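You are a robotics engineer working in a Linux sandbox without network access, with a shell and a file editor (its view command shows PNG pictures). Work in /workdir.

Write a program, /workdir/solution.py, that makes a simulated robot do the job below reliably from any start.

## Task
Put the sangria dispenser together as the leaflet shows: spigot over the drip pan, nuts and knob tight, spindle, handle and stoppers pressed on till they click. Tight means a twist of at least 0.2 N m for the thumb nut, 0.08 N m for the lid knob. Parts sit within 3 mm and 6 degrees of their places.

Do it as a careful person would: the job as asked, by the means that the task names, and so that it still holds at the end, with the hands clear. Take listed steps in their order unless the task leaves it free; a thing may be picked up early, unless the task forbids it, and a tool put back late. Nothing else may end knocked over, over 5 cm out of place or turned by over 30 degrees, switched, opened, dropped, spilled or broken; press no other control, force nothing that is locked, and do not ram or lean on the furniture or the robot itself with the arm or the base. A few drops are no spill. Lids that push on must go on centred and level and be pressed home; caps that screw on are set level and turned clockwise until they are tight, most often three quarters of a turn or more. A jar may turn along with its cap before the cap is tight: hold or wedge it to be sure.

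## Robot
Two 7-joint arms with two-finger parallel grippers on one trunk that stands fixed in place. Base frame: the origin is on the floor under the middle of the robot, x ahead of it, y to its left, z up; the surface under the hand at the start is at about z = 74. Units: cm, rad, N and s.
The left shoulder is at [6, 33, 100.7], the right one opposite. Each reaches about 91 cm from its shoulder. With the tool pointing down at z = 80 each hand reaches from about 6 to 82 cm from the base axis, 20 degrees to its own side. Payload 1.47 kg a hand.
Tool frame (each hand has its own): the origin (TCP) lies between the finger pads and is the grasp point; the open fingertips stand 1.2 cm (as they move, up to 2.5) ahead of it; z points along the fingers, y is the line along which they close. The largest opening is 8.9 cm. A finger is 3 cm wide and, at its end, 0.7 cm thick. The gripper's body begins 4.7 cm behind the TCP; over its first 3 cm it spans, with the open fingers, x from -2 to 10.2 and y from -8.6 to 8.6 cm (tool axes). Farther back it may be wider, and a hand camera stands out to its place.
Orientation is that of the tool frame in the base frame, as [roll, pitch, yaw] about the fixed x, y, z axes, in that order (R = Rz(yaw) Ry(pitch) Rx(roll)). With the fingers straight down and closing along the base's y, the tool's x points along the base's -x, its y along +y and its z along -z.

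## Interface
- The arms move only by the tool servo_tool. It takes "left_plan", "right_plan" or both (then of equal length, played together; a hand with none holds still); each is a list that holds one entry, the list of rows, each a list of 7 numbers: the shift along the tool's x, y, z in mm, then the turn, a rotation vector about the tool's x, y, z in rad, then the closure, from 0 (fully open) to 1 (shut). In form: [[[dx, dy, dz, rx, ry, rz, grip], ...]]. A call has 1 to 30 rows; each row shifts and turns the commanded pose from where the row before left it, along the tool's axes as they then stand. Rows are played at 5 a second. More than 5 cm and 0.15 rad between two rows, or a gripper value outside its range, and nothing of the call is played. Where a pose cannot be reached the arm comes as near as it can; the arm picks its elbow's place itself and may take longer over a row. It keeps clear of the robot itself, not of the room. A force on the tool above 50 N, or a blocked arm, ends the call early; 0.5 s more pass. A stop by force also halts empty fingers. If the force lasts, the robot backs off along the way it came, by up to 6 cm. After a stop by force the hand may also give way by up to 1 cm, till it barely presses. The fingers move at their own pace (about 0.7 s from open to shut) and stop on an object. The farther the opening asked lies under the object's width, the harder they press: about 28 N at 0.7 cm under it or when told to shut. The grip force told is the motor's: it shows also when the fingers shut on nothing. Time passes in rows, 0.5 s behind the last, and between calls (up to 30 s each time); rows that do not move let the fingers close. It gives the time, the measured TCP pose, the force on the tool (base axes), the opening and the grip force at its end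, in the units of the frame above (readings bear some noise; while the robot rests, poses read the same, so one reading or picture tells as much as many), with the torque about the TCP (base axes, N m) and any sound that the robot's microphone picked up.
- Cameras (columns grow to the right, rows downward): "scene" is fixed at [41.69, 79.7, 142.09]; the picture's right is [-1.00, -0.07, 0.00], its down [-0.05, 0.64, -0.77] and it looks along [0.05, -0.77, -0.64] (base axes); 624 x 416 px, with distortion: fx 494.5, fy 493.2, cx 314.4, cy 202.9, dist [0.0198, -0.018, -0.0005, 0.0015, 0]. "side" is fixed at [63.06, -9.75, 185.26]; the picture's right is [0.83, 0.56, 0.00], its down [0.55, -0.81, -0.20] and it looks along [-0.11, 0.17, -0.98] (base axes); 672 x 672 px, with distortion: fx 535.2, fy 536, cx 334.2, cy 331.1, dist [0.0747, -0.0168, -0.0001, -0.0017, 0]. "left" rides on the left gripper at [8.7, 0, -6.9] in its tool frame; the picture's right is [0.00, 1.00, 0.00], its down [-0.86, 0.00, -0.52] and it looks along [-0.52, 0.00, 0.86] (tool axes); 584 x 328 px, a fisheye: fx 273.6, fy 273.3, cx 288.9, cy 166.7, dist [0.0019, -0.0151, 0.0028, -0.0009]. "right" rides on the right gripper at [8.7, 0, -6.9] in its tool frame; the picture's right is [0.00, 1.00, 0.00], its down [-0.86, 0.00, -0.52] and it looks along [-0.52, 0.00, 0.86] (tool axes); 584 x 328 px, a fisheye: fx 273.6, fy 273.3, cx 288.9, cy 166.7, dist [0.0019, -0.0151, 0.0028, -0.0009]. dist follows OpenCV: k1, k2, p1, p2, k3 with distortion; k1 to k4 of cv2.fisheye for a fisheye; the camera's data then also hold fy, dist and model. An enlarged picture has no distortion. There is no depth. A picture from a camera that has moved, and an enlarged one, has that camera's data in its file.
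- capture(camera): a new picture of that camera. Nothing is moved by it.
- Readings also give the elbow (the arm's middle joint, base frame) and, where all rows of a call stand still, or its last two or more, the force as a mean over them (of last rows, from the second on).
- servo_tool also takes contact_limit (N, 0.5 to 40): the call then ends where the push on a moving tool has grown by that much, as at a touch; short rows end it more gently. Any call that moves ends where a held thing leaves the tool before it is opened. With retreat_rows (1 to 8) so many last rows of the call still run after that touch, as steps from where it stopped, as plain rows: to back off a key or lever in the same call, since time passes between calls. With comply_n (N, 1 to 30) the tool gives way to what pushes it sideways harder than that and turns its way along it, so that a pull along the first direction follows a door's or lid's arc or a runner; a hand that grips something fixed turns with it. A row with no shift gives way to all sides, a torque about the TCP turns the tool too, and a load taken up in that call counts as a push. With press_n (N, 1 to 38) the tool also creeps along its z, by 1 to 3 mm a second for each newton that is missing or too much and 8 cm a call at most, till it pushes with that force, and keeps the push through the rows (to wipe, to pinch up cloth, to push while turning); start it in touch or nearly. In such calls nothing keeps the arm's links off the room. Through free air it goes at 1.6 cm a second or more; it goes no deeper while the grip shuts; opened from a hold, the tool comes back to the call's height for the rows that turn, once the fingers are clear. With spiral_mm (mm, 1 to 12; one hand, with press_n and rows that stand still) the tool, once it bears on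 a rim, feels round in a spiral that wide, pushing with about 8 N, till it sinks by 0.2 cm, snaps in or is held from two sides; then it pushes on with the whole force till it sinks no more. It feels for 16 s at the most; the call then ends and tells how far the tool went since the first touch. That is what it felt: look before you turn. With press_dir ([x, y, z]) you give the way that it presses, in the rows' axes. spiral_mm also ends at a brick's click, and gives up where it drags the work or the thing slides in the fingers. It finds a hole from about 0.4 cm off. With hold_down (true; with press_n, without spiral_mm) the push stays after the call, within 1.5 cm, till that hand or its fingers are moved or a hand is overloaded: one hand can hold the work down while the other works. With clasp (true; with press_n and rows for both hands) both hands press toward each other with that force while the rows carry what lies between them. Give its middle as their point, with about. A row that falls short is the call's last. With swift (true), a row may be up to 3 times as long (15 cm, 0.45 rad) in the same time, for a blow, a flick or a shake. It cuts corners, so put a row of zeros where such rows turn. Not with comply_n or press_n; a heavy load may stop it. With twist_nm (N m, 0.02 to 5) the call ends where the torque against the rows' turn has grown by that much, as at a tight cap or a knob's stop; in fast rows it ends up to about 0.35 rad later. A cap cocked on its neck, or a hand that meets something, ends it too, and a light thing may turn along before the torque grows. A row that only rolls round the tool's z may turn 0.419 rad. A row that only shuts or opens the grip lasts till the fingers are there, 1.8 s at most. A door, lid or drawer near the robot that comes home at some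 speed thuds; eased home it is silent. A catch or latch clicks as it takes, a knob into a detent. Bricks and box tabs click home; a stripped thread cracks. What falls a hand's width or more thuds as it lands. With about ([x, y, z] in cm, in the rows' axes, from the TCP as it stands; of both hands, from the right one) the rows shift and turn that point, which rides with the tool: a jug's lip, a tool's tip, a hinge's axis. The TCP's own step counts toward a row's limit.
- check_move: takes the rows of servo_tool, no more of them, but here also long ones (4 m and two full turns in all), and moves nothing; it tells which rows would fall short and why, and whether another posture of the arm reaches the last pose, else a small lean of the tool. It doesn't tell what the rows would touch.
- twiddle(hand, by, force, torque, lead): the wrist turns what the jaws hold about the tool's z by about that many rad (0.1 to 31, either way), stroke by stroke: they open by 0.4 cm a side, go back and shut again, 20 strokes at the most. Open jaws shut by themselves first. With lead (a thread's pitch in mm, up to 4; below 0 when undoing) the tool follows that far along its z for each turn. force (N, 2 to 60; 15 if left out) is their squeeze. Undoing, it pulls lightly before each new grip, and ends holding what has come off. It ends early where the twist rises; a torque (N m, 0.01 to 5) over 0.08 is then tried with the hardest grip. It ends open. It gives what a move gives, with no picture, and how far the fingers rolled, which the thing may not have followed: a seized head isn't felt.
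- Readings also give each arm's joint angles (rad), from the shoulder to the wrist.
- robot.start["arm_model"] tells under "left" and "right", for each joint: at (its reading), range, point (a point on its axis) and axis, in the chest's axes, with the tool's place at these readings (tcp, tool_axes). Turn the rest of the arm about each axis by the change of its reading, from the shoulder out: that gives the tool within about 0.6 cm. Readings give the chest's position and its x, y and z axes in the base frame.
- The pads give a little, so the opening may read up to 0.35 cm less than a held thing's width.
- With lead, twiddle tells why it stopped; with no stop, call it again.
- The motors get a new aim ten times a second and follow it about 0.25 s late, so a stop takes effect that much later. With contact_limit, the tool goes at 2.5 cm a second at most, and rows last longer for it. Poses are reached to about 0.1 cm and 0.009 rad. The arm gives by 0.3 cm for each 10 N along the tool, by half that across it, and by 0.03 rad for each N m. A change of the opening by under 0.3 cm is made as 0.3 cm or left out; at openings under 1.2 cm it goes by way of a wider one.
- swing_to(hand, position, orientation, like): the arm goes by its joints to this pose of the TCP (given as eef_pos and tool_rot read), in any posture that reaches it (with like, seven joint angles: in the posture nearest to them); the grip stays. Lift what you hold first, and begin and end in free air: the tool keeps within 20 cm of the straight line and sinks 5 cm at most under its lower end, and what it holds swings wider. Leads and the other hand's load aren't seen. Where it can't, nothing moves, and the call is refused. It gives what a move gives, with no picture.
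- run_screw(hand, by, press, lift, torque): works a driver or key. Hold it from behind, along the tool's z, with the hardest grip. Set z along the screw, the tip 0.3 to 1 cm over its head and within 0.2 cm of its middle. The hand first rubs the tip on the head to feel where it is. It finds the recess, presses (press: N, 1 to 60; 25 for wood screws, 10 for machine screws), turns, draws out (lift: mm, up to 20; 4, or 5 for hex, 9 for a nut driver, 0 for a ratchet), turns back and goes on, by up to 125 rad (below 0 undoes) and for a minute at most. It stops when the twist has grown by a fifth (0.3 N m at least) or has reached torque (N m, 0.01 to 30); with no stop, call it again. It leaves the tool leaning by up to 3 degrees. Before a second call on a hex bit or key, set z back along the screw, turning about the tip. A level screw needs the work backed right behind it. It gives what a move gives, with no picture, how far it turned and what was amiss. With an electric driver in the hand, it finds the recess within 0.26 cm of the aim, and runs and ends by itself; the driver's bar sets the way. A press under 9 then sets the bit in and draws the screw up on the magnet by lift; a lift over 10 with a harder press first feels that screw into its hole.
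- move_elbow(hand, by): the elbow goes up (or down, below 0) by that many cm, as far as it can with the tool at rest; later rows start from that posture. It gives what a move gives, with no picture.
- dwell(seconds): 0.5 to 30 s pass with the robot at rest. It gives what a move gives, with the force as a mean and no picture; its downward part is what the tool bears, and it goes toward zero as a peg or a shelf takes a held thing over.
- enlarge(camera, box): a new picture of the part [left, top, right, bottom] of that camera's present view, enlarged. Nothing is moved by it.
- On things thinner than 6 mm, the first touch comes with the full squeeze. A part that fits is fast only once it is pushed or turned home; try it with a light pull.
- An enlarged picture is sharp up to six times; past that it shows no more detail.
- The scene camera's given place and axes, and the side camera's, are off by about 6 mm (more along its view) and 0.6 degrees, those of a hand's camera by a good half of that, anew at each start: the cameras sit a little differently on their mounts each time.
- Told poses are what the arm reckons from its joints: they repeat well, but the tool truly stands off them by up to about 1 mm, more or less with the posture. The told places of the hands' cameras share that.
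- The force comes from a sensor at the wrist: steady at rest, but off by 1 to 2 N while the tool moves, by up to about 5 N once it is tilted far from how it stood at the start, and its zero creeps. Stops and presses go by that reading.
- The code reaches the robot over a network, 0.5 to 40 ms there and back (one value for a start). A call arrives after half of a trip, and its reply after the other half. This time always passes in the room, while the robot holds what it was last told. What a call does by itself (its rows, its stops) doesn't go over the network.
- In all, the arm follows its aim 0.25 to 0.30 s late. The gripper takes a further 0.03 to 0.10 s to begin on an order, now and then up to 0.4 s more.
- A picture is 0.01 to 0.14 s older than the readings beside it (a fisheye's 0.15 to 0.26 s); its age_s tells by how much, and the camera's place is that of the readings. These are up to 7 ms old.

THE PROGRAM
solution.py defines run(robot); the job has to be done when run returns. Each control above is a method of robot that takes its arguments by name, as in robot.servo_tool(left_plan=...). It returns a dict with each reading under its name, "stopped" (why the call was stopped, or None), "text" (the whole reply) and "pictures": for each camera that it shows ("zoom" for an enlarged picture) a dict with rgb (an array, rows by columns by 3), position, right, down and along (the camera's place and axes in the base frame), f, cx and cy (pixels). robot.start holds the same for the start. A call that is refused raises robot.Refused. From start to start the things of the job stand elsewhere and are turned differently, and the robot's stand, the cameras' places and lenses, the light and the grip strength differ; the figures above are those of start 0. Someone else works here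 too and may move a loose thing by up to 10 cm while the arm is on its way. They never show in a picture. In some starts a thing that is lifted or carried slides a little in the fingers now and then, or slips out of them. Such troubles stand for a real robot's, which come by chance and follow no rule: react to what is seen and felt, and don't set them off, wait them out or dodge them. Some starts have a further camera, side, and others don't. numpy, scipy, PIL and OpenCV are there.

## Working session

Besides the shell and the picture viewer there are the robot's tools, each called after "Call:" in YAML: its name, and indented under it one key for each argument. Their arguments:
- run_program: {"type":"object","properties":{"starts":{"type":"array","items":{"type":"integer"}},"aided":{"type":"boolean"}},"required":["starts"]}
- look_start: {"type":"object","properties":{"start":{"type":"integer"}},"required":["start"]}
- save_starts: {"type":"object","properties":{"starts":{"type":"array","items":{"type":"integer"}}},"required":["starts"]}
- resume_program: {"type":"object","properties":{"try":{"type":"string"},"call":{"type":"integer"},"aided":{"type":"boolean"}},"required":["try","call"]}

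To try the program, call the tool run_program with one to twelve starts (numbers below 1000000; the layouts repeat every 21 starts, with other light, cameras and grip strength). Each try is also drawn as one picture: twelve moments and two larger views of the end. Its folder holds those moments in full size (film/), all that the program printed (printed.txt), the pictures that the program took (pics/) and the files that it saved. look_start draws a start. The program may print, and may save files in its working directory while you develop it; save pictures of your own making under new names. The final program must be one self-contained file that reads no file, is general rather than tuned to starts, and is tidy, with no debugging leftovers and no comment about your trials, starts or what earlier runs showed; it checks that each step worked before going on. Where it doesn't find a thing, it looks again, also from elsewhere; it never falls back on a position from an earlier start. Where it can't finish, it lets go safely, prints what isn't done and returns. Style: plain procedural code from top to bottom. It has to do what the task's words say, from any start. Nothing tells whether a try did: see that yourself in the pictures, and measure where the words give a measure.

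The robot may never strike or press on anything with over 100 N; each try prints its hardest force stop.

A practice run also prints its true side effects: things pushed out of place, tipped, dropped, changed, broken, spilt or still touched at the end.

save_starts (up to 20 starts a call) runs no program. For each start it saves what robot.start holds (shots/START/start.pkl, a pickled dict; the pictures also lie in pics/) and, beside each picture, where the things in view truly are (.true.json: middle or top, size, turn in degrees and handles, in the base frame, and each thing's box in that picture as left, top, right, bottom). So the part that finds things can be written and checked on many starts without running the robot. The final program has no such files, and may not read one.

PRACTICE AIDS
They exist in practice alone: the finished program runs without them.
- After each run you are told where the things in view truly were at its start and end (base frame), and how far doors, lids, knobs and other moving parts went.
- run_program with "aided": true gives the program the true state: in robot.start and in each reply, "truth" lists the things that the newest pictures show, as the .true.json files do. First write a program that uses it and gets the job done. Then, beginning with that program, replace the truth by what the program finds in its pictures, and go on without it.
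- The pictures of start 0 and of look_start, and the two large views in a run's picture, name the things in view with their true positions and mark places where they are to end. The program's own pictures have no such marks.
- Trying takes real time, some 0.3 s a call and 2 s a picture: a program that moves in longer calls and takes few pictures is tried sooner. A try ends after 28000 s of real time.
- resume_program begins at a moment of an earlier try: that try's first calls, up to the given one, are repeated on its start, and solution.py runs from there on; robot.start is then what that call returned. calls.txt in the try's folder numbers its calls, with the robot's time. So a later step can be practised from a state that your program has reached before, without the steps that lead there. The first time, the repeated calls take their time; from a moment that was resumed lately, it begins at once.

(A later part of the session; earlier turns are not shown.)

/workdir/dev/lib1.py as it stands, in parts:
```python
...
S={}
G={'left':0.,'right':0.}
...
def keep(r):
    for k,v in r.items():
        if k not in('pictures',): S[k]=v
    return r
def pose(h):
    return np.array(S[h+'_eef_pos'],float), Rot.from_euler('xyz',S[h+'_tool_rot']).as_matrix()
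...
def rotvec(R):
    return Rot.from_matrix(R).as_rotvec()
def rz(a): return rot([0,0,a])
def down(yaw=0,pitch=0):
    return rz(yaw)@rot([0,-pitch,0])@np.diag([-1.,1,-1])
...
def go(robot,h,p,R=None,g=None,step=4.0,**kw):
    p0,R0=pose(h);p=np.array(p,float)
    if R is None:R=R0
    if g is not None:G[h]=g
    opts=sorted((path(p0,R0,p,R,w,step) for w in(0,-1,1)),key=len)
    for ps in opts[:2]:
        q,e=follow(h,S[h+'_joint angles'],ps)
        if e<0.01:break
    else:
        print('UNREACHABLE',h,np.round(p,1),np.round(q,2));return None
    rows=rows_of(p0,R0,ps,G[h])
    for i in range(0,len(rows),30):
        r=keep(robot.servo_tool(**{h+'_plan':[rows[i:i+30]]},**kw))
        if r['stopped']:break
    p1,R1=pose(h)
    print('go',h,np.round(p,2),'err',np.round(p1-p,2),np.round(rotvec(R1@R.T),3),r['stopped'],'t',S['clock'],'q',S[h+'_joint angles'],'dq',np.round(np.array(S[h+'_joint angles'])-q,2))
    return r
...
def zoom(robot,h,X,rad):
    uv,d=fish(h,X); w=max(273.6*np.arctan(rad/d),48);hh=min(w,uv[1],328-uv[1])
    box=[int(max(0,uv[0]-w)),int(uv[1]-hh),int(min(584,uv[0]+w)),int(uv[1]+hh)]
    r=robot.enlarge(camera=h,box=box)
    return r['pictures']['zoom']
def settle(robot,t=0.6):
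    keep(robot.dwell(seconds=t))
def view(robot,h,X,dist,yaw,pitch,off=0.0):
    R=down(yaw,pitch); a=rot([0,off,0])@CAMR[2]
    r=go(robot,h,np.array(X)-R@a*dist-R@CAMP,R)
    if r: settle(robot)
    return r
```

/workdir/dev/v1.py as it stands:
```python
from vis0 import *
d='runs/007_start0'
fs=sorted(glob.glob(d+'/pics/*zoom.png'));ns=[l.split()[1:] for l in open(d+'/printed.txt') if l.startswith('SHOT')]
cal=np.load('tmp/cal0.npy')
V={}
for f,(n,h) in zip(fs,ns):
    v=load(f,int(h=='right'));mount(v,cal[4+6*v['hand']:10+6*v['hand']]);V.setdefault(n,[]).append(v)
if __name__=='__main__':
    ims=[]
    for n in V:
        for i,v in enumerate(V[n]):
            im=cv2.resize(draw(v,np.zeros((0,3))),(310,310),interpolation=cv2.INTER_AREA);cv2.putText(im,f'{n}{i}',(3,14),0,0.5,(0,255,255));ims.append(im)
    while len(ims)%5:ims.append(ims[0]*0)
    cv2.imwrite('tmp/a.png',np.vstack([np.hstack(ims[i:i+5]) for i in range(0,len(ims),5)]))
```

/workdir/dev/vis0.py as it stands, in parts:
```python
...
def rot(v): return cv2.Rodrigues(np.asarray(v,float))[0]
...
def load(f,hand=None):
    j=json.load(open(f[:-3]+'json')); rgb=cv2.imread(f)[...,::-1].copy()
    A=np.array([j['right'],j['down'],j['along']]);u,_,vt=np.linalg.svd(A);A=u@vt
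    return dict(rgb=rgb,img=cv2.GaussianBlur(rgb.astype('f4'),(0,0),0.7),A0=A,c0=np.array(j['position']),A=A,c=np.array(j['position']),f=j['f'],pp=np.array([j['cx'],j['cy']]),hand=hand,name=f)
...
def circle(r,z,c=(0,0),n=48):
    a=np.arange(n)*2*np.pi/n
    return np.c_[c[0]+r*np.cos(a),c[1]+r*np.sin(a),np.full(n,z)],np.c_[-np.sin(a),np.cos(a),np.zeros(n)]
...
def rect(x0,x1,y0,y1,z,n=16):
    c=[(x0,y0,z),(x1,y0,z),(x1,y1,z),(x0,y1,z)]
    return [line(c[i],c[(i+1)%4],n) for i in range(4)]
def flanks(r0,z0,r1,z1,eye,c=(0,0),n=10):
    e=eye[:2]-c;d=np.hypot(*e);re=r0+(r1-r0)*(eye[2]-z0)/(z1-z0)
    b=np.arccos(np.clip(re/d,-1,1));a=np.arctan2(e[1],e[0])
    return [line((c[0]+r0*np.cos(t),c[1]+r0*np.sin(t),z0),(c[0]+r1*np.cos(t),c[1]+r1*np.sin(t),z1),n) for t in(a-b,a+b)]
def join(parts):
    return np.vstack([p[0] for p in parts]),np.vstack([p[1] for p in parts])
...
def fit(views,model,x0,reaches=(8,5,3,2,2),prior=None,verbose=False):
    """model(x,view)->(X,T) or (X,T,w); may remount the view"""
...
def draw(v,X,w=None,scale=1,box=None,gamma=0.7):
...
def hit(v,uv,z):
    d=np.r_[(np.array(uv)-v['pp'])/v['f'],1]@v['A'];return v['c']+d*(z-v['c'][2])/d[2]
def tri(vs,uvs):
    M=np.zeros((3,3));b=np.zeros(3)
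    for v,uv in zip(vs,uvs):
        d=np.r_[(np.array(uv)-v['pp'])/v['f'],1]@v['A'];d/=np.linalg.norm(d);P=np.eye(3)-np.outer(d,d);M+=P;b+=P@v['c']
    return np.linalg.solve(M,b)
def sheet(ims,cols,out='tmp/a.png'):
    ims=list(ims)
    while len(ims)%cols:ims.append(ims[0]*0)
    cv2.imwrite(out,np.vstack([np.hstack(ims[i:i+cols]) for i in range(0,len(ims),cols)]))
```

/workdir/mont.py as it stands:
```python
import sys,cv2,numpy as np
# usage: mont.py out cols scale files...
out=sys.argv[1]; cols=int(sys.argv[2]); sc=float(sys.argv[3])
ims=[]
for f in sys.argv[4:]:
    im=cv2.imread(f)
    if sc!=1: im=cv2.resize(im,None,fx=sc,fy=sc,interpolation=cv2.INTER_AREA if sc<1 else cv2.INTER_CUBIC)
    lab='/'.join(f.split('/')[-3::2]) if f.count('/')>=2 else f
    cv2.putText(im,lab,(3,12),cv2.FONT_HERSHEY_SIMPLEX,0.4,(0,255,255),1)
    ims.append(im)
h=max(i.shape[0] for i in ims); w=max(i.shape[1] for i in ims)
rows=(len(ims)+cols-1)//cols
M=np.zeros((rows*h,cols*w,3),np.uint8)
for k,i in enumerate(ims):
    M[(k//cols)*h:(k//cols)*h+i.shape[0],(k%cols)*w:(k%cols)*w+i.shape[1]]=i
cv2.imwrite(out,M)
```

View /workdir/tmp/a.png

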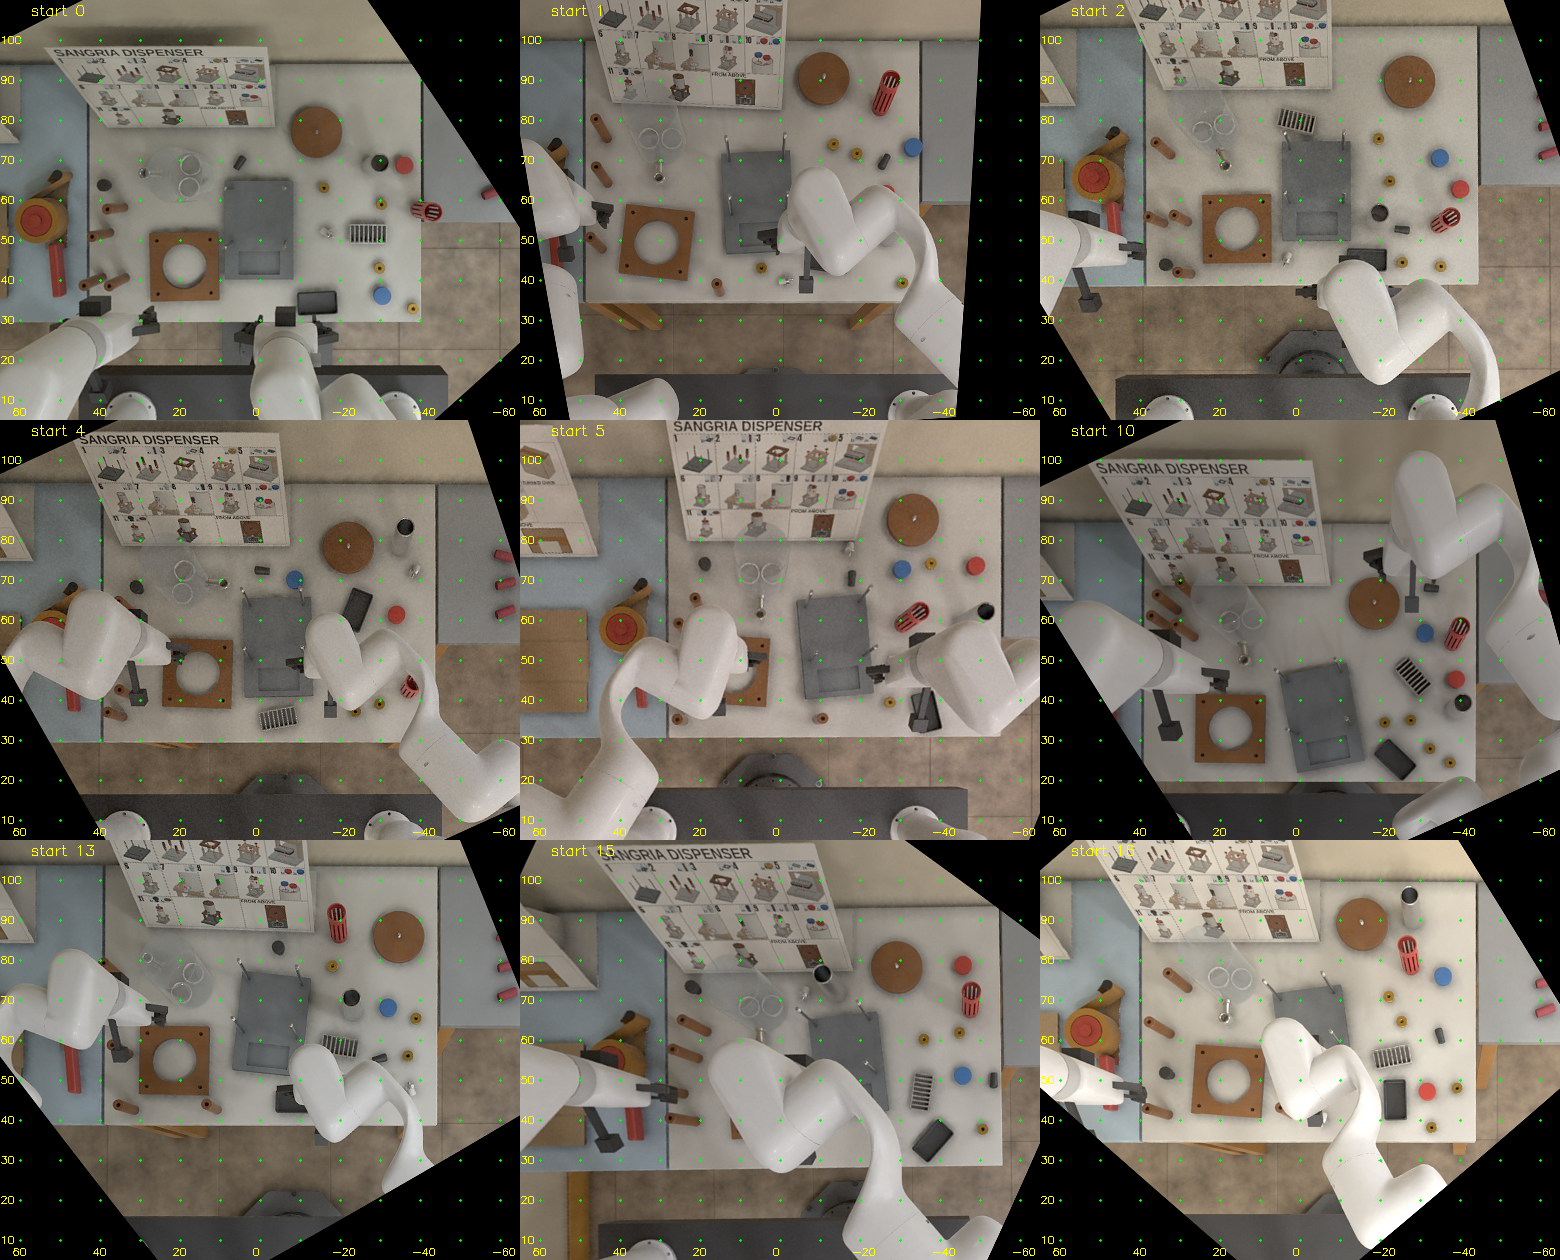

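```bash
cd /workdir
cat >> dev/lib1.py <<'EOF'
def tipz(w): return np.sqrt(5.5**2-(w/2-0.9)**2)-3
def gw(w): return float(np.clip(1-w/8.87,0,1))
def rep(h,tag,r=None):
    print(tag,'p',S[h+'_eef_pos'],'r',S[h+'_tool_rot'],'F',S[h+'_wrist_force'],'T',S[h+'_torque'],'w',S[h+'_width'],'gf',S[h+'_grip_force'],'t',S['clock'],'|',r['stopped'] if r else '',extra(r) if r else '')
def extra(r):
    return [l for l in r['text'].split('\n') if not l.startswith(('left_','right_','chest','clock','left joints allow','right joints allow'))]
def grip(robot,h,w,n=2):
    G[h]=gw(w);return keep(robot.servo_tool(**{h+'_plan':[[[0,0,0,0,0,0,G[h]]]*n]}))
def fine(robot,h,p,R):
    for i in range(3):
        settle(robot,0.5);p0,R0=pose(h)
        if np.linalg.norm(p0-p)<0.03 and np.linalg.norm(rotvec(R0.T@R))<0.0025:break
        go(robot,h,p,R)
def push(robot,h,d,step=0.5,**kw):
    p,R=pose(h);return go(robot,h,p+np.array(d,float),R,step=step,**kw)
def elbow(robot,h):
    try:
        t=S['clock'];e=S[h+'_elbow'];r=keep(robot.move_elbow(hand=h,by=20));print('elbow',e,S[h+'_elbow'],round(S['clock']-t,1),extra(r))
    except robot.Refused as e: print('elbow refused',e)
def transit(robot,h,p,R,z=106):
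    p0,R0=pose(h)
    if p0[2]<z-1: go(robot,h,[p0[0],p0[1],z],R0)
    go(robot,h,[p[0],p[1],max(z,p[2])],R);go(robot,h,p,R)
EOF
sed -i "s/    print('go',h/    VERB and print('go',h/; s/^S={}/S={};VERB=0/" dev/lib1.py
cat > dev/e1.py <<'EOF'
def run(robot):
    keep(robot.start);h='left'
    go(robot,'right',[30,-42,110],down(-0.8))
    r=go(robot,h,[41,35,100],down(-1.57));rep(h,'moved',r)
    for i in range(2): r=keep(robot.servo_tool(left_plan=[[[0]*7]]));rep(h,'zero',r)
    for d in (0.2,0.2,0.5,1):
        r=keep(robot.servo_tool(left_plan=[[[0,d,0,0,0,0,0]]]));rep(h,'dy %g'%d,r)
    r=keep(robot.dwell(seconds=1));rep(h,'dwell',r)
    elbow(robot,h);rep(h,'after elbow')
    B=np.array([52.65,0.83])
    rods=[B+[10.35,-6.6],B+[10.35,6.6],B+[-2.85,-6.6],B+[-2.85,6.6]]
    legs=[([58.3,35.0],-0.8),([51.9,38.6],-0.5),([40.7,40.4],-1.57),([40.61,34.64],-1.57)]
    for (l,yaw),rod,off in zip(legs,rods,(0,0.2,0.3,0.45)):
        R=down(yaw);grip(robot,h,4.5,1)
        transit(robot,h,np.r_[l,87],R,100);fine(robot,h,np.r_[l,87],R)
        go(robot,h,np.r_[l,83],R,step=1.5);r=grip(robot,h,0);rep(h,'gripped',r)
        R=down(-1.2);P=np.r_[rod+[off,0],98.2]
        transit(robot,h,P,R,100);elbow(robot,h);fine(robot,h,P,R);rep(h,'over rod')
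        zoom(robot,h,P-[0,0,7],5)
        r=push(robot,h,[0,0,-3],contact_limit=5);rep(h,'down off %g'%off,r)
        if r['stopped']:
            r=keep(robot.servo_tool(left_plan=[[[0,0,0,0,0,0,1]]*2],press_n=8,spiral_mm=5));rep(h,'spiral',r)
        p,_=pose(h)
        r=push(robot,h,[0,0,84-p[2]],contact_limit=8);rep(h,'seat',r)
        r=grip(robot,h,4.5);push(robot,h,[0,0,9],step=2)
    # shelf
    C=np.array([43.54,19.51]);R=down(-1.5708+0.02);P=np.r_[C+rz(0.02)[:2,0]*-7.05,74.15+tipz(3)]
    grip(robot,h,5,1);transit(robot,h,P+[0,0,3],R,100);fine(robot,h,P+[0,0,3],R);go(robot,h,P,R,step=1);settle(robot);rep(h,'at shelf')
    r=grip(robot,h,0);rep(h,'shelf grip',r)
    r=push(robot,h,[0,0,3],step=1);settle(robot,1);rep(h,'lifted',r)
    R=down(-1.5708);P=np.r_[B+[3.75-7.05,0],88.3+0.15+tipz(3)+0.8]
    transit(robot,h,P,R,95);fine(robot,h,P,R);rep(h,'over');robot.capture(camera=h);robot.enlarge(camera='scene',box=[200,90,380,230])
    r=push(robot,h,[0,0,-5],contact_limit=8);rep(h,'shelf down',r)
    r=grip(robot,h,5);push(robot,h,[0,0,9],step=2);robot.enlarge(camera='scene',box=[200,90,380,230])
    transit(robot,h,np.array([30,42,110.]),down(-1),100)
    h='right';N=np.array([43.19,-29.08]);R=down(-1.57);P=np.r_[N,74.25+tipz(2.7)]
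    grip(robot,h,4.5,1);transit(robot,h,P+[0,0,3],R,100);fine(robot,h,P+[0,0,3],R);go(robot,h,P,R,step=1);r=grip(robot,h,0);rep(h,'nut grip',r)
    P=np.r_[rods[2],88.3+0.25+tipz(2.7)+0.8];transit(robot,h,P,R,96);fine(robot,h,P,R);zoom(robot,h,P-[0,0,2],2)
    r=push(robot,h,[0,0,-2],step=0.2,contact_limit=3);rep(h,'nut touch',r);zoom(robot,h,P-[0,0,3],2)
    for i in range(3):
        r=keep(robot.twiddle(hand=h,by=15,force=15,torque=0.3,lead=1.25));rep(h,'twiddle',r);zoom(robot,h,P-[0,0,3],2)
EOF
cat dev/lib1.py dev/e1.py > solution.py
```

```text
(no output)
```

Call:
run_program:
  starts: [0]

```text
start 0: the program ran to its end; ended at 411 s after 172 calls; force stops 0; side effects: none; picture: runs/008_start0/film.png
truly, at the start (base frame, cm): dispenser base middle [52.8, 0.8, 81.1], turned -90.0 degrees; wooden leg middle [40.8, 40.4, 78.7], turned 0.0 degrees; wooden leg middle [58.4, 35.0, 78.7], turned -16.0 degrees; wooden leg middle [52.0, 38.6, 78.7], turned 151.0 degrees; wooden leg middle [40.7, 34.6, 78.7], turned 6.0 degrees; wooden shelf middle [43.6, 19.5, 74.7], turned -89.0 degrees; drip pan middle [34.5, -13.6, 74.8], turned -87.0 degrees; drip grate middle [51.8, -26.2, 74.8], turned 89.0 degrees; dispenser jar middle [66.3, 20.6, 82.0], turned 176.0 degrees; ice tube middle [68.8, -27.2, 80.1], turned 48.0 degrees; fruit basket middle [57.7, -39.0, 80.1], turned 8.0 degrees; wooden lid middle [77.0, -13.5, 75.5], turned -74.0 degrees; thumb nut middle [63.2, -15.3, 74.7], turned 114.0 degrees; thumb nut middle [33.2, -37.4, 74.7], turned -61.0 degrees; thumb nut middle [43.2, -29.1, 74.7], turned 165.0 degrees; thumb nut middle [59.0, -29.6, 74.7], turned 29.0 degrees
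truly, at the end (base frame, cm): dispenser base middle [52.7, 0.8, 81.1], turned -90.0 degrees; wooden leg middle [49.9, -5.8, 80.5], turned 21.0 degrees; wooden leg middle [63.0, -5.9, 80.5], turned -40.0 degrees; wooden leg middle [63.1, 7.4, 80.5], turned 111.0 degrees; wooden leg middle [49.8, 7.4, 80.5], turned 24.0 degrees; wooden shelf middle [56.5, 0.7, 86.0], turned -90.0 degrees; drip pan middle [34.5, -13.6, 74.8], turned -87.0 degrees; drip grate middle [51.8, -26.2, 74.8], turned 89.0 degrees; dispenser jar middle [66.3, 20.6, 82.0], turned 176.0 degrees; ice tube middle [68.8, -27.2, 80.1], turned 48.0 degrees; fruit basket middle [57.7, -39.0, 80.1], turned 8.0 degrees; wooden lid middle [77.0, -13.5, 75.5], turned -74.0 degrees; thumb nut middle [63.2, -15.3, 74.7], turned 114.0 degrees; thumb nut middle [33.2, -37.4, 74.7], turned -61.0 degrees; thumb nut middle [49.9, -5.8, 87.4], turned -71.0 degrees; thumb nut middle [59.0, -29.6, 74.7], turned 29.0 degrees
 gf 28.0 t 177.3 | stopped in row 11 (left hand): the force on the tool changed by as much as was asked; the commanded pose now lies on the row's line, as far along as the tool got ["stopped in row 11 (left hand): the force on the tool changed by as much as was asked; the commanded pose now lies on the row's line, as far along as the tool got"]
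at shelf p [36.52, 19.38, 76.63] r [-3.14, -0.005, 1.599] F [-0.3, 0.2, 0.1] T [-0.03, -0.04, 0.0] w 4.99 gf 0.1 t 193.4 |  
shelf grip p [36.51, 19.38, 76.64] r [3.141, -0.005, 1.599] F [-0.5, -0.1, 0.1] T [-0.17, 0.08, 0.0] w 3.04 gf 27.5 t 194.8 | None []
lifted p [36.46, 19.33, 79.65] r [-3.136, -0.005, 1.599] F [-0.1, 0.3, -2.1] T [-0.06, 0.11, 0.0] w 3.04 gf 27.2 t 197.5 | None []
over p [49.28, 0.88, 91.64] r [3.14, 0.0, 1.574] F [-0.2, 0.3, -1.7] T [-0.05, 0.11, -0.01] w 3.04 gf 27.9 t 206.8 |  
shelf down p [49.34, 0.85, 90.84] r [3.135, -0.005, 1.573] F [1.1, 0.0, -1.2] T [-0.09, 0.05, 0.06] w 3.04 gf 27.6 t 208.4 | stopped in row 5 (left hand): the force on the tool changed by as much as was asked; the commanded pose now lies on the row's line, as far along as the tool got ["stopped in row 5 (left hand): the force on the tool changed by as much as was asked; the commanded pose now lies on the row's line, as far along as the tool got"]
nut grip p [43.17, -29.11, 76.71] r [3.142, -0.005, 1.571] F [0.4, 0.5, 0.4] T [-0.1, 0.07, 0.01] w 2.81 gf 28.2 t 229.3 | None []
nut touch p [49.9, -5.73, 90.87] r [3.141, 0.002, 1.567] F [0.2, -0.1, 0.3] T [-0.14, 0.04, 0.0] w 2.81 gf 27.9 t 241.3 | stopped in row 7 (right hand): the force on the tool changed by as much as was asked; the commanded pose now lies on the row's line, as far along as the tool got ["stopped in row 7 (right hand): the force on the tool changed by as much as was asked; the commanded pose now lies on the row's line, as far along as the tool got"]
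twiddle p [49.89, -5.78, 90.64] r [3.14, 0.009, -0.864] F [0.3, 0.4, 0.4] T [-0.08, 0.03, 0.01] w 4.21 gf 0.1 t 292.2 | None ['fingers rolled: 14.992', 'strokes: 6']
twiddle p [49.92, -5.81, 90.44] r [-3.138, 0.002, -0.164] F [0.3, 0.5, 0.3] T [-0.09, 0.02, 0.0] w 4.21 gf 0.1 t 353.5 | None ['fingers rolled: 14.992', 'strokes: 6']
twiddle p [49.88, -5.82, 90.32] r [-3.129, -0.002, 1.341] F [0.3, 0.7, 0.2] T [-0.11, 0.04, 0.01] w 4.21 gf 0.0 t 410.9 | the twist at the wrist rose to the torque asked for ['fingers rolled: 11.798', 'strokes: 7', 'stopped: the twist at the wrist rose to the torque asked for']
```

```bash
cd /workdir; sed -e 's/\["stopped in.*//' -e 's/the force on the tool changed by.*/CONTACT/' runs/008_start0/printed.txt | head -38 | cut -c1-330; python3 mont.py tmp/a.png 4 0.6 $(ls runs/008_start0/pics/*.png | grep -v 000_)
```

```text
moved p [41.04, 34.93, 100.02] r [-3.138, 0.0, 1.572] F [-0.3, 0.2, 0.2] T [-0.04, -0.05, 0.0] w 8.87 gf 0.1 t 11.4 | None []
zero p [41.04, 34.93, 100.04] r [-3.14, 0.0, 1.569] F [-0.3, 0.4, 0.2] T [-0.05, -0.06, 0.0] w 8.87 gf 0.1 t 12.2 | None []
zero p [41.05, 34.93, 100.04] r [-3.14, 0.0, 1.569] F [-0.2, 0.4, 0.2] T [-0.05, -0.03, 0.0] w 8.87 gf 0.2 t 12.9 | None []
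dy 0.2 p [41.05, 34.93, 100.04] r [-3.14, 0.0, 1.569] F [-0.1, 0.3, 0.2] T [-0.03, -0.03, -0.01] w 8.87 gf 0.1 t 13.7 | None []
dy 0.2 p [41.05, 34.93, 100.04] r [-3.14, 0.0, 1.569] F [-0.2, 0.3, 0.2] T [-0.04, -0.04, 0.0] w 8.87 gf 0.0 t 14.5 | None []
dy 0.5 p [41.13, 34.93, 100.05] r [-3.14, 0.0, 1.569] F [-0.1, 0.1, 0.2] T [-0.02, -0.02, -0.01] w 8.87 gf 0.1 t 15.3 | None []
dy 1 p [41.22, 34.93, 100.02] r [-3.14, 0.0, 1.569] F [-0.2, 0.1, -0.1] T [-0.02, -0.04, 0.0] w 8.87 gf 0.1 t 16.0 | None []
dwell p [41.22, 34.93, 100.03] r [-3.14, 0.0, 1.569] F [-0.3, 0.1, 0.0] T [-0.01, -0.04, 0.0] w 8.87 gf 0.1 t 17.6 | None []
elbow [-1.08, 33.48, 129.6] [-1.08, 33.48, 129.6] 0.8 ['left hand out of reach, approached as far as the arm can: row 1']
after elbow p [41.22, 34.93, 100.03] r [-3.14, 0.0, 1.569] F [-0.3, 0.1, 0.0] T [-0.02, -0.05, 0.0] w 8.87 gf 0.0 t 18.4 |  
gripped p [58.33, 35.06, 82.97] r [3.138, -0.005, 2.344] F [-0.4, 0.2, -0.4] T [-0.04, -0.08, 0.0] w 2.55 gf 28.1 t 30.6 | None []
UNREACHABLE left [ 63.   -5.8 100. ] [ 0.11  0.18 -0.06  1.72  0.01  1.24  3.05]
UNREACHABLE left [63.  -5.8 98.2] [ 0.11  0.18 -0.06  1.73  0.01  1.23  3.05]
elbow [15.91, 33.19, 128.8] [15.91, 33.19, 128.8] 0.9 ['left hand out of reach, approached as far as the arm can: row 1']
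UNREACHABLE left [63.  -5.8 98.2] [ 0.59  1.05  0.05  0.4  -0.04  1.69  3.05]
UNREACHABLE left [63.  -5.8 98.2] [ 0.59  1.05  0.05  0.4  -0.04  1.69  3.05]
over rod p [62.74, -5.74, 98.23] r [3.138, 0.004, 1.937] F [-0.5, -0.1, -1.0] T [0.01, -0.07, 0.0] w 2.55 gf 28.3 t 39.3 |  
down off 0 p [62.92, -5.78, 95.28] r [3.133, 0.002, 1.937] F [1.8, 1.1, -0.6] T [-0.01, -0.24, 0.0] w 2.55 gf 27.6 t 41.1 | None []
seat p [63.04, -5.8, 84.77] r [3.138, 0.003, 1.937] F [0.8, 0.7, 0.2] T [-0.01, -0.04, 0.01] w 2.55 gf 27.5 t 46.6 | stopped in row 23 (left hand): CONTACT
UNREACHABLE left [ 63.   -5.8 100. ] [ 0.62  0.91 -0.06  0.76  0.04  1.47  3.05]
gripped p [51.93, 38.59, 83.03] r [3.142, 0.0, 2.642] F [0.1, -0.3, -0.5] T [0.04, -0.02, -0.01] w 2.61 gf 27.7 t 58.7 | None []
elbow [24.19, 24.89, 122.79] [24.19, 24.89, 122.79] 0.8 ['left hand out of reach, approached as far as the arm can: row 1']
over rod p [63.21, 7.5, 98.2] r [3.14, 0.002, 1.943] F [-0.1, 0.4, -0.8] T [-0.06, -0.02, -0.01] w 2.61 gf 28.0 t 70.0 |  
down off 0.2 p [63.23, 7.45, 97.19] r [3.14, 0.003, 1.943] F [-0.8, 0.1, 0.5] T [-0.16, 0.08, 0.0] w 2.61 gf 27.8 t 71.4 | stopped in row 5 (left hand): CONTACT
spiral p [63.14, 7.46, 89.13] r [-3.14, 0.002, 1.942] F [-3.1, -0.1, 0.6] T [-0.02, 0.07, -0.01] w 2.61 gf 28.2 t 84.0 | None []
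seat p [63.12, 7.44, 84.81] r [3.141, 0.002, 1.942] F [-3.9, 0.2, 0.7] T [-0.02, 0.06, -0.01] w 2.61 gf 28.0 t 86.9 | stopped in row 11 (left hand): CONTACT
gripped p [40.68, 40.34, 82.95] r [-3.14, -0.002, 1.564] F [-0.1, 0.0, 0.2] T [-0.02, 0.02, -0.01] w 2.49 gf 27.7 t 105.5 | None []
elbow [19.51, 23.79, 125.6] [19.51, 23.79, 125.6] 0.9 ['left hand out of reach, approached as far as the arm can: row 1']
over rod p [50.05, -5.85, 98.2] r [-3.138, -0.002, 1.941] F [-0.1, 0.6, -0.5] T [-0.1, -0.01, -0.01] w 2.49 gf 27.9 t 118.8 |  
down off 0.3 p [50.02, -5.8, 97.1] r [-3.136, 0.0, 1.941] F [-0.8, 0.4, 0.2] T [-0.05, 0.01, -0.01] w 2.49 gf 28.0 t 120.3 | stopped in row 5 (left hand): CONTACT
spiral p [49.92, -5.89, 89.06] r [3.136, -0.002, 1.939] F [-0.4, 0.2, -0.1] T [-0.08, -0.02, -0.01] w 2.49 gf 28.3 t 128.7 | None ['the left tool went since the first touch: [-0.09, -0.01, -7.98]']
seat p [49.94, -5.89, 84.75] r [3.138, -0.002, 1.939] F [-0.7, 0.2, 0.0] T [-0.14, 0.03, -0.01] w 2.49 gf 27.9 t 131.6 | stopped in row 11 (left hand): CONTACT
gripped p [40.63, 34.67, 82.93] r [-3.14, 0.004, 1.574] F [-0.4, 0.4, 0.5] T [-0.08, -0.02, -0.01] w 2.52 gf 28.1 t 150.1 | None []
elbow [14.11, 29.11, 129.12] [14.11, 29.11, 129.12] 0.9 ['left hand out of reach, approached as far as the arm can: row 1']
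over rod p [50.25, 7.39, 98.17] r [3.138, 0.003, 1.94] F [-0.2, 0.1, -0.2] T [-0.03, -0.02, -0.01] w 2.52 gf 27.9 t 162.5 |  
down off 0.45 p [50.27, 7.38, 97.22] r [3.136, 0.003, 1.94] F [-0.1, 0.4, 0.5] T [-0.02, -0.07, 0.0] w 2.52 gf 28.0 t 164.0 | stopped in row 5 (left hand): CONTACT
spiral p [49.92, 7.41, 89.23] r [-3.129, 0.012, 1.943] F [-0.2, 0.7, -0.2] T [-0.03, -0.04, 0.0] w 2.49 gf 28.1 t 174.4 | None ['the left tool went since the first touch: [-0.34, 0.08, -7.97]']
seat p [49.89, 7.45, 84.72] r [-3.133, 0.016, 1.943] F [-0.7, 0.7, 0.3] T [-0.07, -0.07, 0.0] w 2.49 gf 28.0 t 177.3 | stopped in row 11 (left hand): CONTACT
```

View /workdir/tmp/a.png

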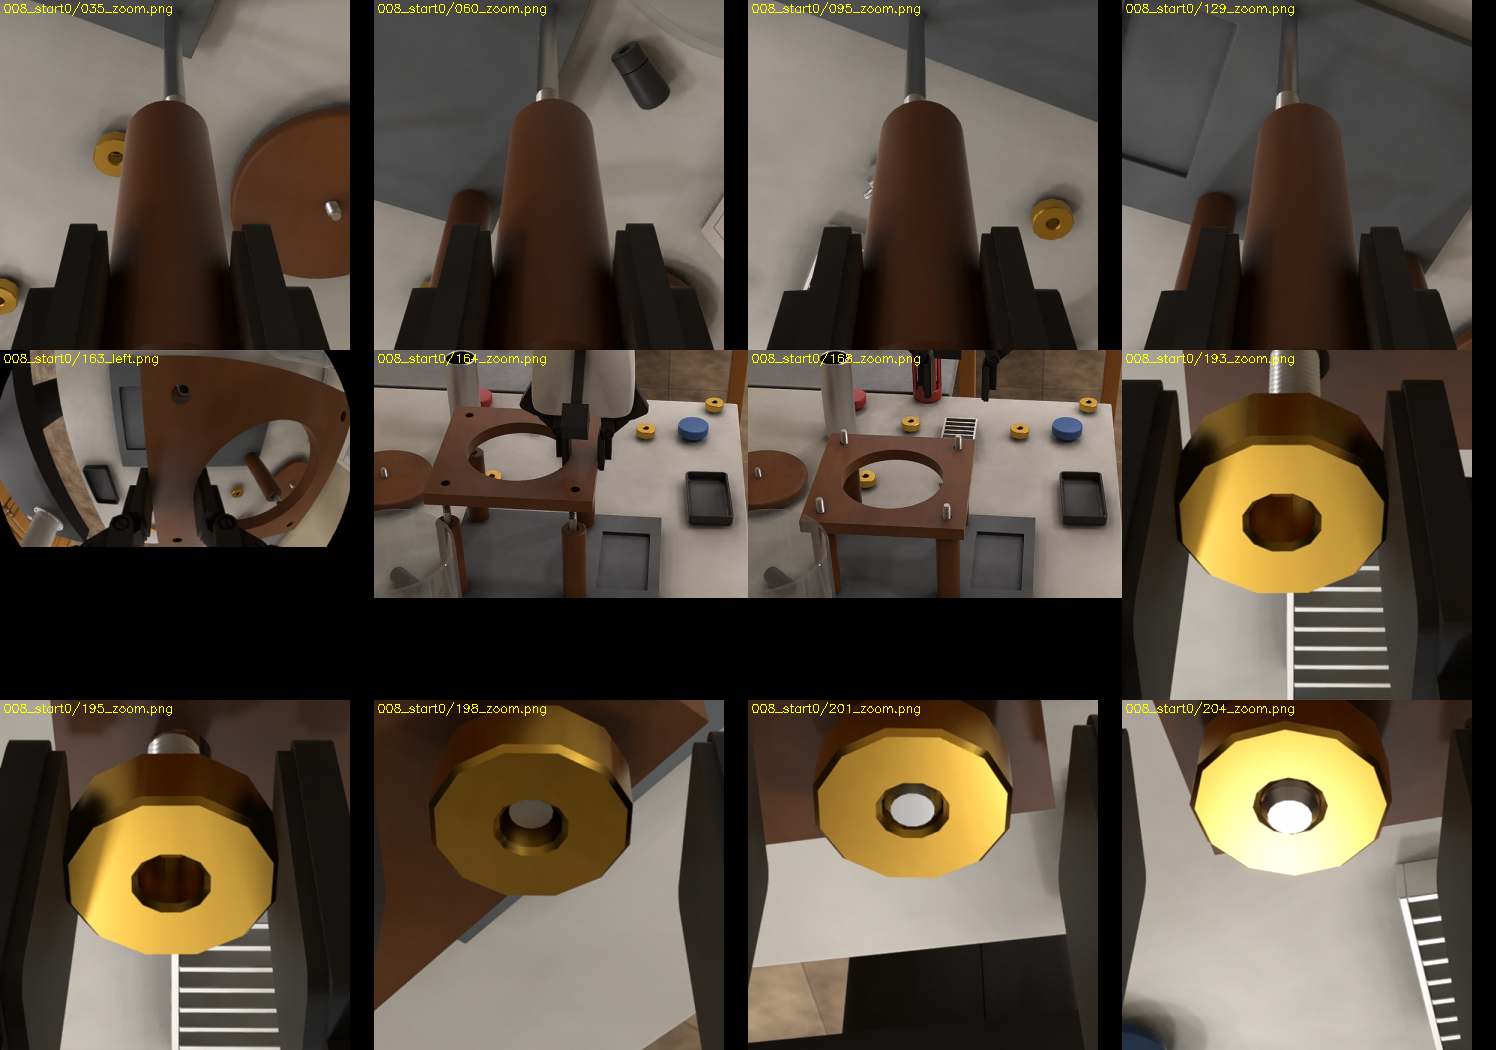

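```bash
cd /workdir
cat >> dev/vis0.py <<'EOF'
def lathe(prof,eye,extra=()):
    prof=np.array(prof,float);parts=[circle(r,z,n=36) for r,z in list(prof)+list(extra) if r>0]
    for (r0,z0),(r1,z1) in zip(prof,prof[1:]):
        if z1-z0>0.3: parts+=flanks(r0,z0,r1,z1,eye,n=12)
    X,T=join(parts);d=eye-X;d/=np.linalg.norm(d,axis=1,keepdims=True)
    Q=X[:,None]+d[:,None]*np.linspace(0.05,2,24)[None,:,None]**2
    rr=np.interp(Q[...,2],prof[:,1]+np.arange(len(prof))*1e-6,prof[:,0],left=0,right=0)
    return X,T,1.0*~(np.hypot(Q[...,0],Q[...,1])<rr-0.01).any(1)
def posed(prof,R,t,v,extra=()):
    X,T,w=lathe(prof,R.T@(v['c']-t),extra);return X@R.T+t,T@R.T,w
EOF
cat > dev/m2.py <<'EOF'
from v1 import *
np.set_printoptions(precision=3,suppress=True,linewidth=200)
k=584/310
def px(x,y): return (np.array([x%310,y%310])*k)
def sp(x,v):
    a,b,c,rp,rc,rs=x[5:]
    R=rz(x[3])@rot([0,np.pi/2-x[4],0]);prof=[(rp-0.1,-a),(rp,-a+.12),(rp,0),(rc,0),(rc,b),(rs,b),(rs,b+c-0.08),(rs-0.06,b+c)]
    return posed(prof,R,x[:3],v)
o=hit(V['spindle'][0],px(760,128),75.25)
x=fit(V['spindle'],sp,np.r_[o+[-0.05,-0.05,0],np.arctan2(-.85,-.53),0.28,1.8,0.85,1,0.8,1.3,0.25],(16,12,8,6,4,3,2),np.r_[1,1,.05,1,.1,[.2]*6],True);print('spindle',x)
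ims=[draw(v,sp(x,v)[0],sp(x,v)[2],1.6,np.array([150,120,450,420])) for v in V['spindle']]
def hd(x,v):
    L,r0,r1=x[5:]
    R=rz(x[3])@rot([0,np.pi/2-x[4],0]);prof=[(r0-.08,0),(r0,0.08),(r0,1.0),(r1,L-0.5),(r1-0.12,L-0.17),(r1-0.4,L)]
    return posed(prof,R,x[:3],v,[(0.27,0)])
v=V['handle'][0];o=hit(v,px(1081,716),75)+[-1.55,1.15,-0.15]
x=fit([v],hd,np.r_[o,-0.68,0.06,3.8,0.85,1.05],(12,8,6,4,3,2),np.r_[1,1,.01,1,.03,[.2]*3],True);print('handle',x)
ims.append(draw(v,hd(x,v)[0],hd(x,v)[2],1.6,np.array([180,40,480,340])))
v=V['knob'][0];print('knob',circ:=fit([v],lambda x,v:circle(x[2],76.5,x[:2]),np.r_[hit(v,px(133,1380),76.5)[:2],1.6]))
v=V['blue'][0];print('blue',fit([v],lambda x,v:circle(x[2],76,x[:2]),np.r_[hit(v,px(766,424),76)[:2],2.2]))
print('red',tri([V['tube'][0],V['basket'][0]],[px(1087,583),px(268,778)]))
print('stud',hit(V['lid'][0],px(774,808),77))
for n,a in(('pan',(5,2.8)),('grate',(4.6,2.4))):
    def m(x,v):
        X,T=join(rect(-a[0]+x[3],a[0]-x[3],-a[1]+x[3],a[1]-x[3],75.55));return X@rz(x[2]).T+[x[0],x[1],0],T@rz(x[2]).T
    print(n,fit(V[n][1:],m,[34.5,-13.6,np.radians(93),0] if n=='pan' else [51.8,-26.2,np.radians(89),0],(6,4,3)))
sheet(ims,3)
EOF
python3 dev/m2.py; grep -n -B2 -A3 "enlarge" runs/008_start0/calls.txt | sed -n '24,50p'
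```

```text
med 0.29319266890432605 inl 0.6870503597122302 sd [0.002 0.003 0.002 0.001 0.002 0.004 0.004 0.003 0.001 0.001 0.002]
spindle [ 51.915 -16.048  75.201  -2.13    0.248   1.773   0.827   1.018   0.811   1.209   0.055]
med 0.2731452257139099 inl 0.8192090395480226 sd [0.002 0.003 0.007 0.001 0.003 0.004 0.002 0.003]
handle [67.893  6.695 74.85  -0.587  0.118  3.666  0.901  1.05 ]
knob [63.87  38.886  1.581]
blue [ 36.404 -29.638   2.188]
red [ 68.637 -35.241  75.627]
stud [ 76.865 -13.373  77.   ]
pan [ 34.47  -13.567   1.618  -0.01 ]
grate [ 51.778 -26.215   1.558  -0.015]
106:106 162.6 s enlarge
107-107 164.0 s servo_tool
108-108 174.4 s servo_tool
109-109 177.3 s servo_tool
--
135-135 206.8 s servo_tool
136-136 206.8 s capture
137:137 206.9 s enlarge
138-138 208.4 s servo_tool
139-139 209.6 s servo_tool
140-140 211.1 s servo_tool
141:141 211.2 s enlarge
142-142 215.0 s servo_tool
143-143 215.8 s servo_tool
144-144 217.7 s servo_tool
--
162-162 238.4 s dwell
163-163 239.2 s servo_tool
164:164 239.2 s enlarge
165-165 241.3 s servo_tool
166:166 241.3 s enlarge
167-167 292.2 s twiddle
168:168 292.3 s enlarge
169-169 353.5 s twiddle
170:170 353.5 s enlarge
171-171 410.9 s twiddle
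172:172 411.0 s enlarge
```

View /workdir/tmp/a.png

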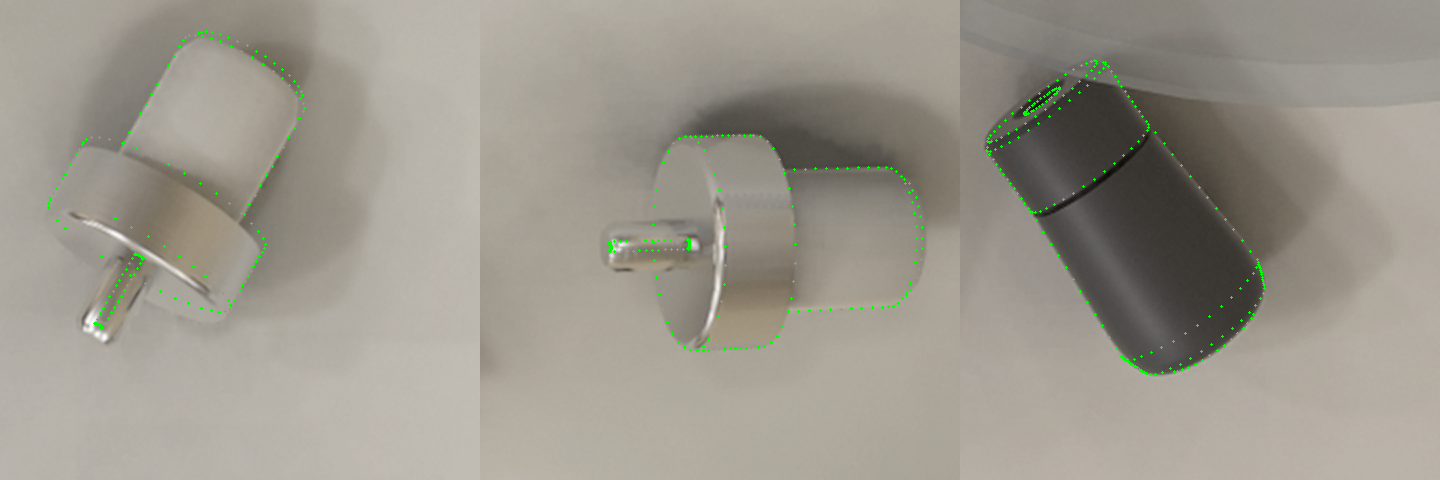

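```bash
cd /workdir
cat >> dev/lib1.py <<'EOF'
def extra(r):
    return [l for l in r['text'].split('\n') if not l.startswith(('left_','right_','chest','clock','left joints allow','right joints allow','stopped'))]
def rep(h,tag,r=None):
    st=(r['stopped'] or '') if r else ''
    print(tag,'p',S[h+'_eef_pos'],'F',S[h+'_wrist_force'],'T',S[h+'_torque'],'w',S[h+'_width'],'t',S['clock'],'|','CONTACT' if 'as much as was asked' in st else st,extra(r) if r else '')
def resume(robot):
    keep(robot.start)
    if 'arm_model' not in S: S['arm_model']=ARM
    if 'left_width' not in S: keep(robot.dwell(seconds=0.5))
    for h in G: G[h]=1. if S[h+'_grip_force']>10 else gw(S[h+'_width'])
def scene(robot,X,rad):
    c=dict(position=np.array([41.69,79.7,142.09]),right=np.array([-0.9975,-0.0712,0]),down=np.array([-0.0455,0.6372,-0.7693]),along=np.array([0.0548,-0.7674,-0.6388]))
    v=np.array(X)-c['position'];dd=v@c['along'];u=314.4+494.5*(v@c['right'])/dd;w=202.9+494*(v@c['down'])/dd;h=494*rad/dd
    robot.enlarge(camera='scene',box=[int(max(0,u-1.5*h)),int(max(0,w-h)),int(u+1.5*h),int(w+h)])
EOF
python3 -c "
import pickle;print('ARM=',pickle.load(open('shots/0/start.pkl','rb'))['arm_model'])" >> dev/lib1.py
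cat > dev/e1.py <<'EOF'
def run(robot):
    t0=time.time()
    resume(robot);print(list(robot.start)[:8])
    try: print(np.load('/workdir/tmp/cal0.npy')[:3])
    except Exception as e: print('no file',e)
    h='right';push(robot,h,[0,0,9],step=2);go(robot,h,[35,-35,108],down(-1.57))
    h='left';J=np.array([65.93,17.81]);B=np.array([52.67,0.8]);C=B+[3.75,0];turn=np.pi-1.489
    ph=1.489;R=down(ph+np.pi/2);P=np.r_[J+6.03*rz(ph)[:2,0],89.15]
    grip(robot,h,3,1);transit(robot,h,P+[0,0,5],R,104);elbow(robot,h);fine(robot,h,P+[0,0,5],R);zoom(robot,h,P,8)
    r=go(robot,h,P,R,step=1,contact_limit=5);settle(robot);rep(h,'at jar',r)
    r=grip(robot,h,0);rep(h,'jar grip',r);zoom(robot,h,P,8)
    r=push(robot,h,[0,0,2],step=.5);settle(robot,1);rep(h,'lifted',r);scene(robot,[*J,82],12);print(S[h+'_tool_rot'])
    go(robot,h,P+[0,0,16],R,step=2)
    R=rz(turn)@R;P=np.r_[C+6.03*rz(ph+turn)[:2,0],105]
    go(robot,h,P,R,step=2);fine(robot,h,P,R);rep(h,'over');scene(robot,[*C,92],10);zoom(robot,h,[*C,90],12)
    r=push(robot,h,[0,0,-5.5],contact_limit=8);rep(h,'down',r);settle(robot,1);rep(h,'rest');scene(robot,[*C,92],10)
    r=grip(robot,h,3);rep(h,'open',r);push(robot,h,[0,0,7],step=2);scene(robot,[*C,92],10)
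    go(robot,h,[40,30,110],R)
    h='right'
    for yaw,pitch in((-0.5,0),(0.3,0.5)):
        if view(robot,h,np.array([46,0.8,90]),24,yaw,pitch,0.1):zoom(robot,h,[46,0.8,90],4);zoom(robot,h,[52,0.8,90],12)
    print('real',time.time()-t0)
EOF
cat dev/lib1.py dev/e1.py > solution.py
```

```text
(no output)
```

Call:
resume_program:
  try: "008_start0"
  call: 171

```text
start 0: the program ran to its end; ended at 465 s after 45 calls; force stops 0; side effects: none; picture: runs/009_start0/film.png
truly, at the start (base frame, cm): dispenser base middle [52.8, 0.8, 81.1], turned -90.0 degrees; wooden leg middle [40.8, 40.4, 78.7], turned 0.0 degrees; wooden leg middle [58.4, 35.0, 78.7], turned -16.0 degrees; wooden leg middle [52.0, 38.6, 78.7], turned 151.0 degrees; wooden leg middle [40.7, 34.6, 78.7], turned 6.0 degrees; wooden shelf middle [43.6, 19.5, 74.7], turned -89.0 degrees; drip pan middle [34.5, -13.6, 74.8], turned -87.0 degrees; drip grate middle [51.8, -26.2, 74.8], turned 89.0 degrees; dispenser jar middle [66.3, 20.6, 82.0], turned 176.0 degrees; ice tube middle [68.8, -27.2, 80.1], turned 48.0 degrees; fruit basket middle [57.7, -39.0, 80.1], turned 8.0 degrees; wooden lid middle [77.0, -13.5, 75.5], turned -74.0 degrees; thumb nut middle [63.2, -15.3, 74.7], turned 114.0 degrees; thumb nut middle [33.2, -37.4, 74.7], turned -61.0 degrees; thumb nut middle [43.2, -29.1, 74.7], turned 165.0 degrees; thumb nut middle [59.0, -29.6, 74.7], turned 29.0 degrees
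truly, at the end (base frame, cm): dispenser base middle [52.7, 0.8, 81.1], turned -90.0 degrees; wooden leg middle [49.9, -5.8, 80.5], turned 21.0 degrees; wooden leg middle [63.0, -5.9, 80.5], turned -40.0 degrees; wooden leg middle [63.1, 7.4, 80.5], turned 111.0 degrees; wooden leg middle [49.8, 7.4, 80.5], turned 24.0 degrees; wooden shelf middle [56.5, 0.7, 86.0], turned -90.0 degrees; drip pan middle [34.5, -13.6, 74.8], turned -87.0 degrees; drip grate middle [51.8, -26.2, 74.8], turned 89.0 degrees; dispenser jar middle [53.7, 0.8, 93.9], turned -91.0 degrees; ice tube middle [68.8, -27.2, 80.1], turned 48.0 degrees; fruit basket middle [57.7, -39.0, 80.1], turned 8.0 degrees; wooden lid middle [77.0, -13.5, 75.5], turned -74.0 degrees; thumb nut middle [63.2, -15.3, 74.7], turned 114.0 degrees; thumb nut middle [33.2, -37.4, 74.7], turned -61.0 degrees; thumb nut middle [49.9, -5.8, 87.4], turned -71.0 degrees; thumb nut middle [59.0, -29.6, 74.7], turned 29.0 degrees
['stopped', 'text', 'clock', 'left_eef_pos', 'left_tool_rot', 'left_wrist_force', 'left_mean force', 'left_torque']
[52.64981568  0.82943628  3.14053567]
elbow [24.29, 28.08, 123.69] [24.29, 28.02, 123.68] 0.8 ['left hand out of reach, approached as far as the arm can: row 1']
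at jar p [66.42, 23.77, 89.13] F [-0.3, 0.5, 0.1] T [-0.08, -0.04, 0.0] w 2.99 t 432.7 |  []
jar grip p [66.42, 23.77, 89.13] F [-1.1, -0.5, 0.5] T [-0.03, -0.02, -0.03] w 0.52 t 434.1 |  []
lifted p [66.41, 23.8, 91.1] F [-0.3, 0.3, -3.9] T [0.16, -0.06, -0.01] w 0.52 t 437.1 |  []
[3.138, 0.0, -0.079]
over p [50.39, 0.81, 104.99] F [0.1, 0.5, -3.3] T [-0.07, 0.21, -0.01] w 0.52 t 448.2 |  
down p [50.41, 0.81, 101.85] F [0.3, 0.4, -2.1] T [-0.04, 0.15, -0.01] w 0.52 t 450.6 | CONTACT []
rest p [50.42, 0.8, 101.85] F [0.1, 0.5, -2.3] T [-0.07, 0.18, -0.02] w 0.52 t 452.2 |  
open p [50.41, 0.81, 101.85] F [-0.2, 0.3, 0.6] T [-0.05, -0.04, -0.02] w 2.99 t 453.6 |  []
real 81.36258506774902
```

```bash
cd /workdir; ls runs; d=$(ls -d runs/* | tail -1); python3 mont.py tmp/a.png 4 0.62 $(ls $d/pics/*.png | tail -11); tail -3 $d/calls.txt
```

```text
002_start0
003_start0
004_start0
005_start0
006_start0
007_start0
008_start0
009_start0
214 464.9 s dwell
215 464.9 s enlarge
216 464.9 s enlarge
```

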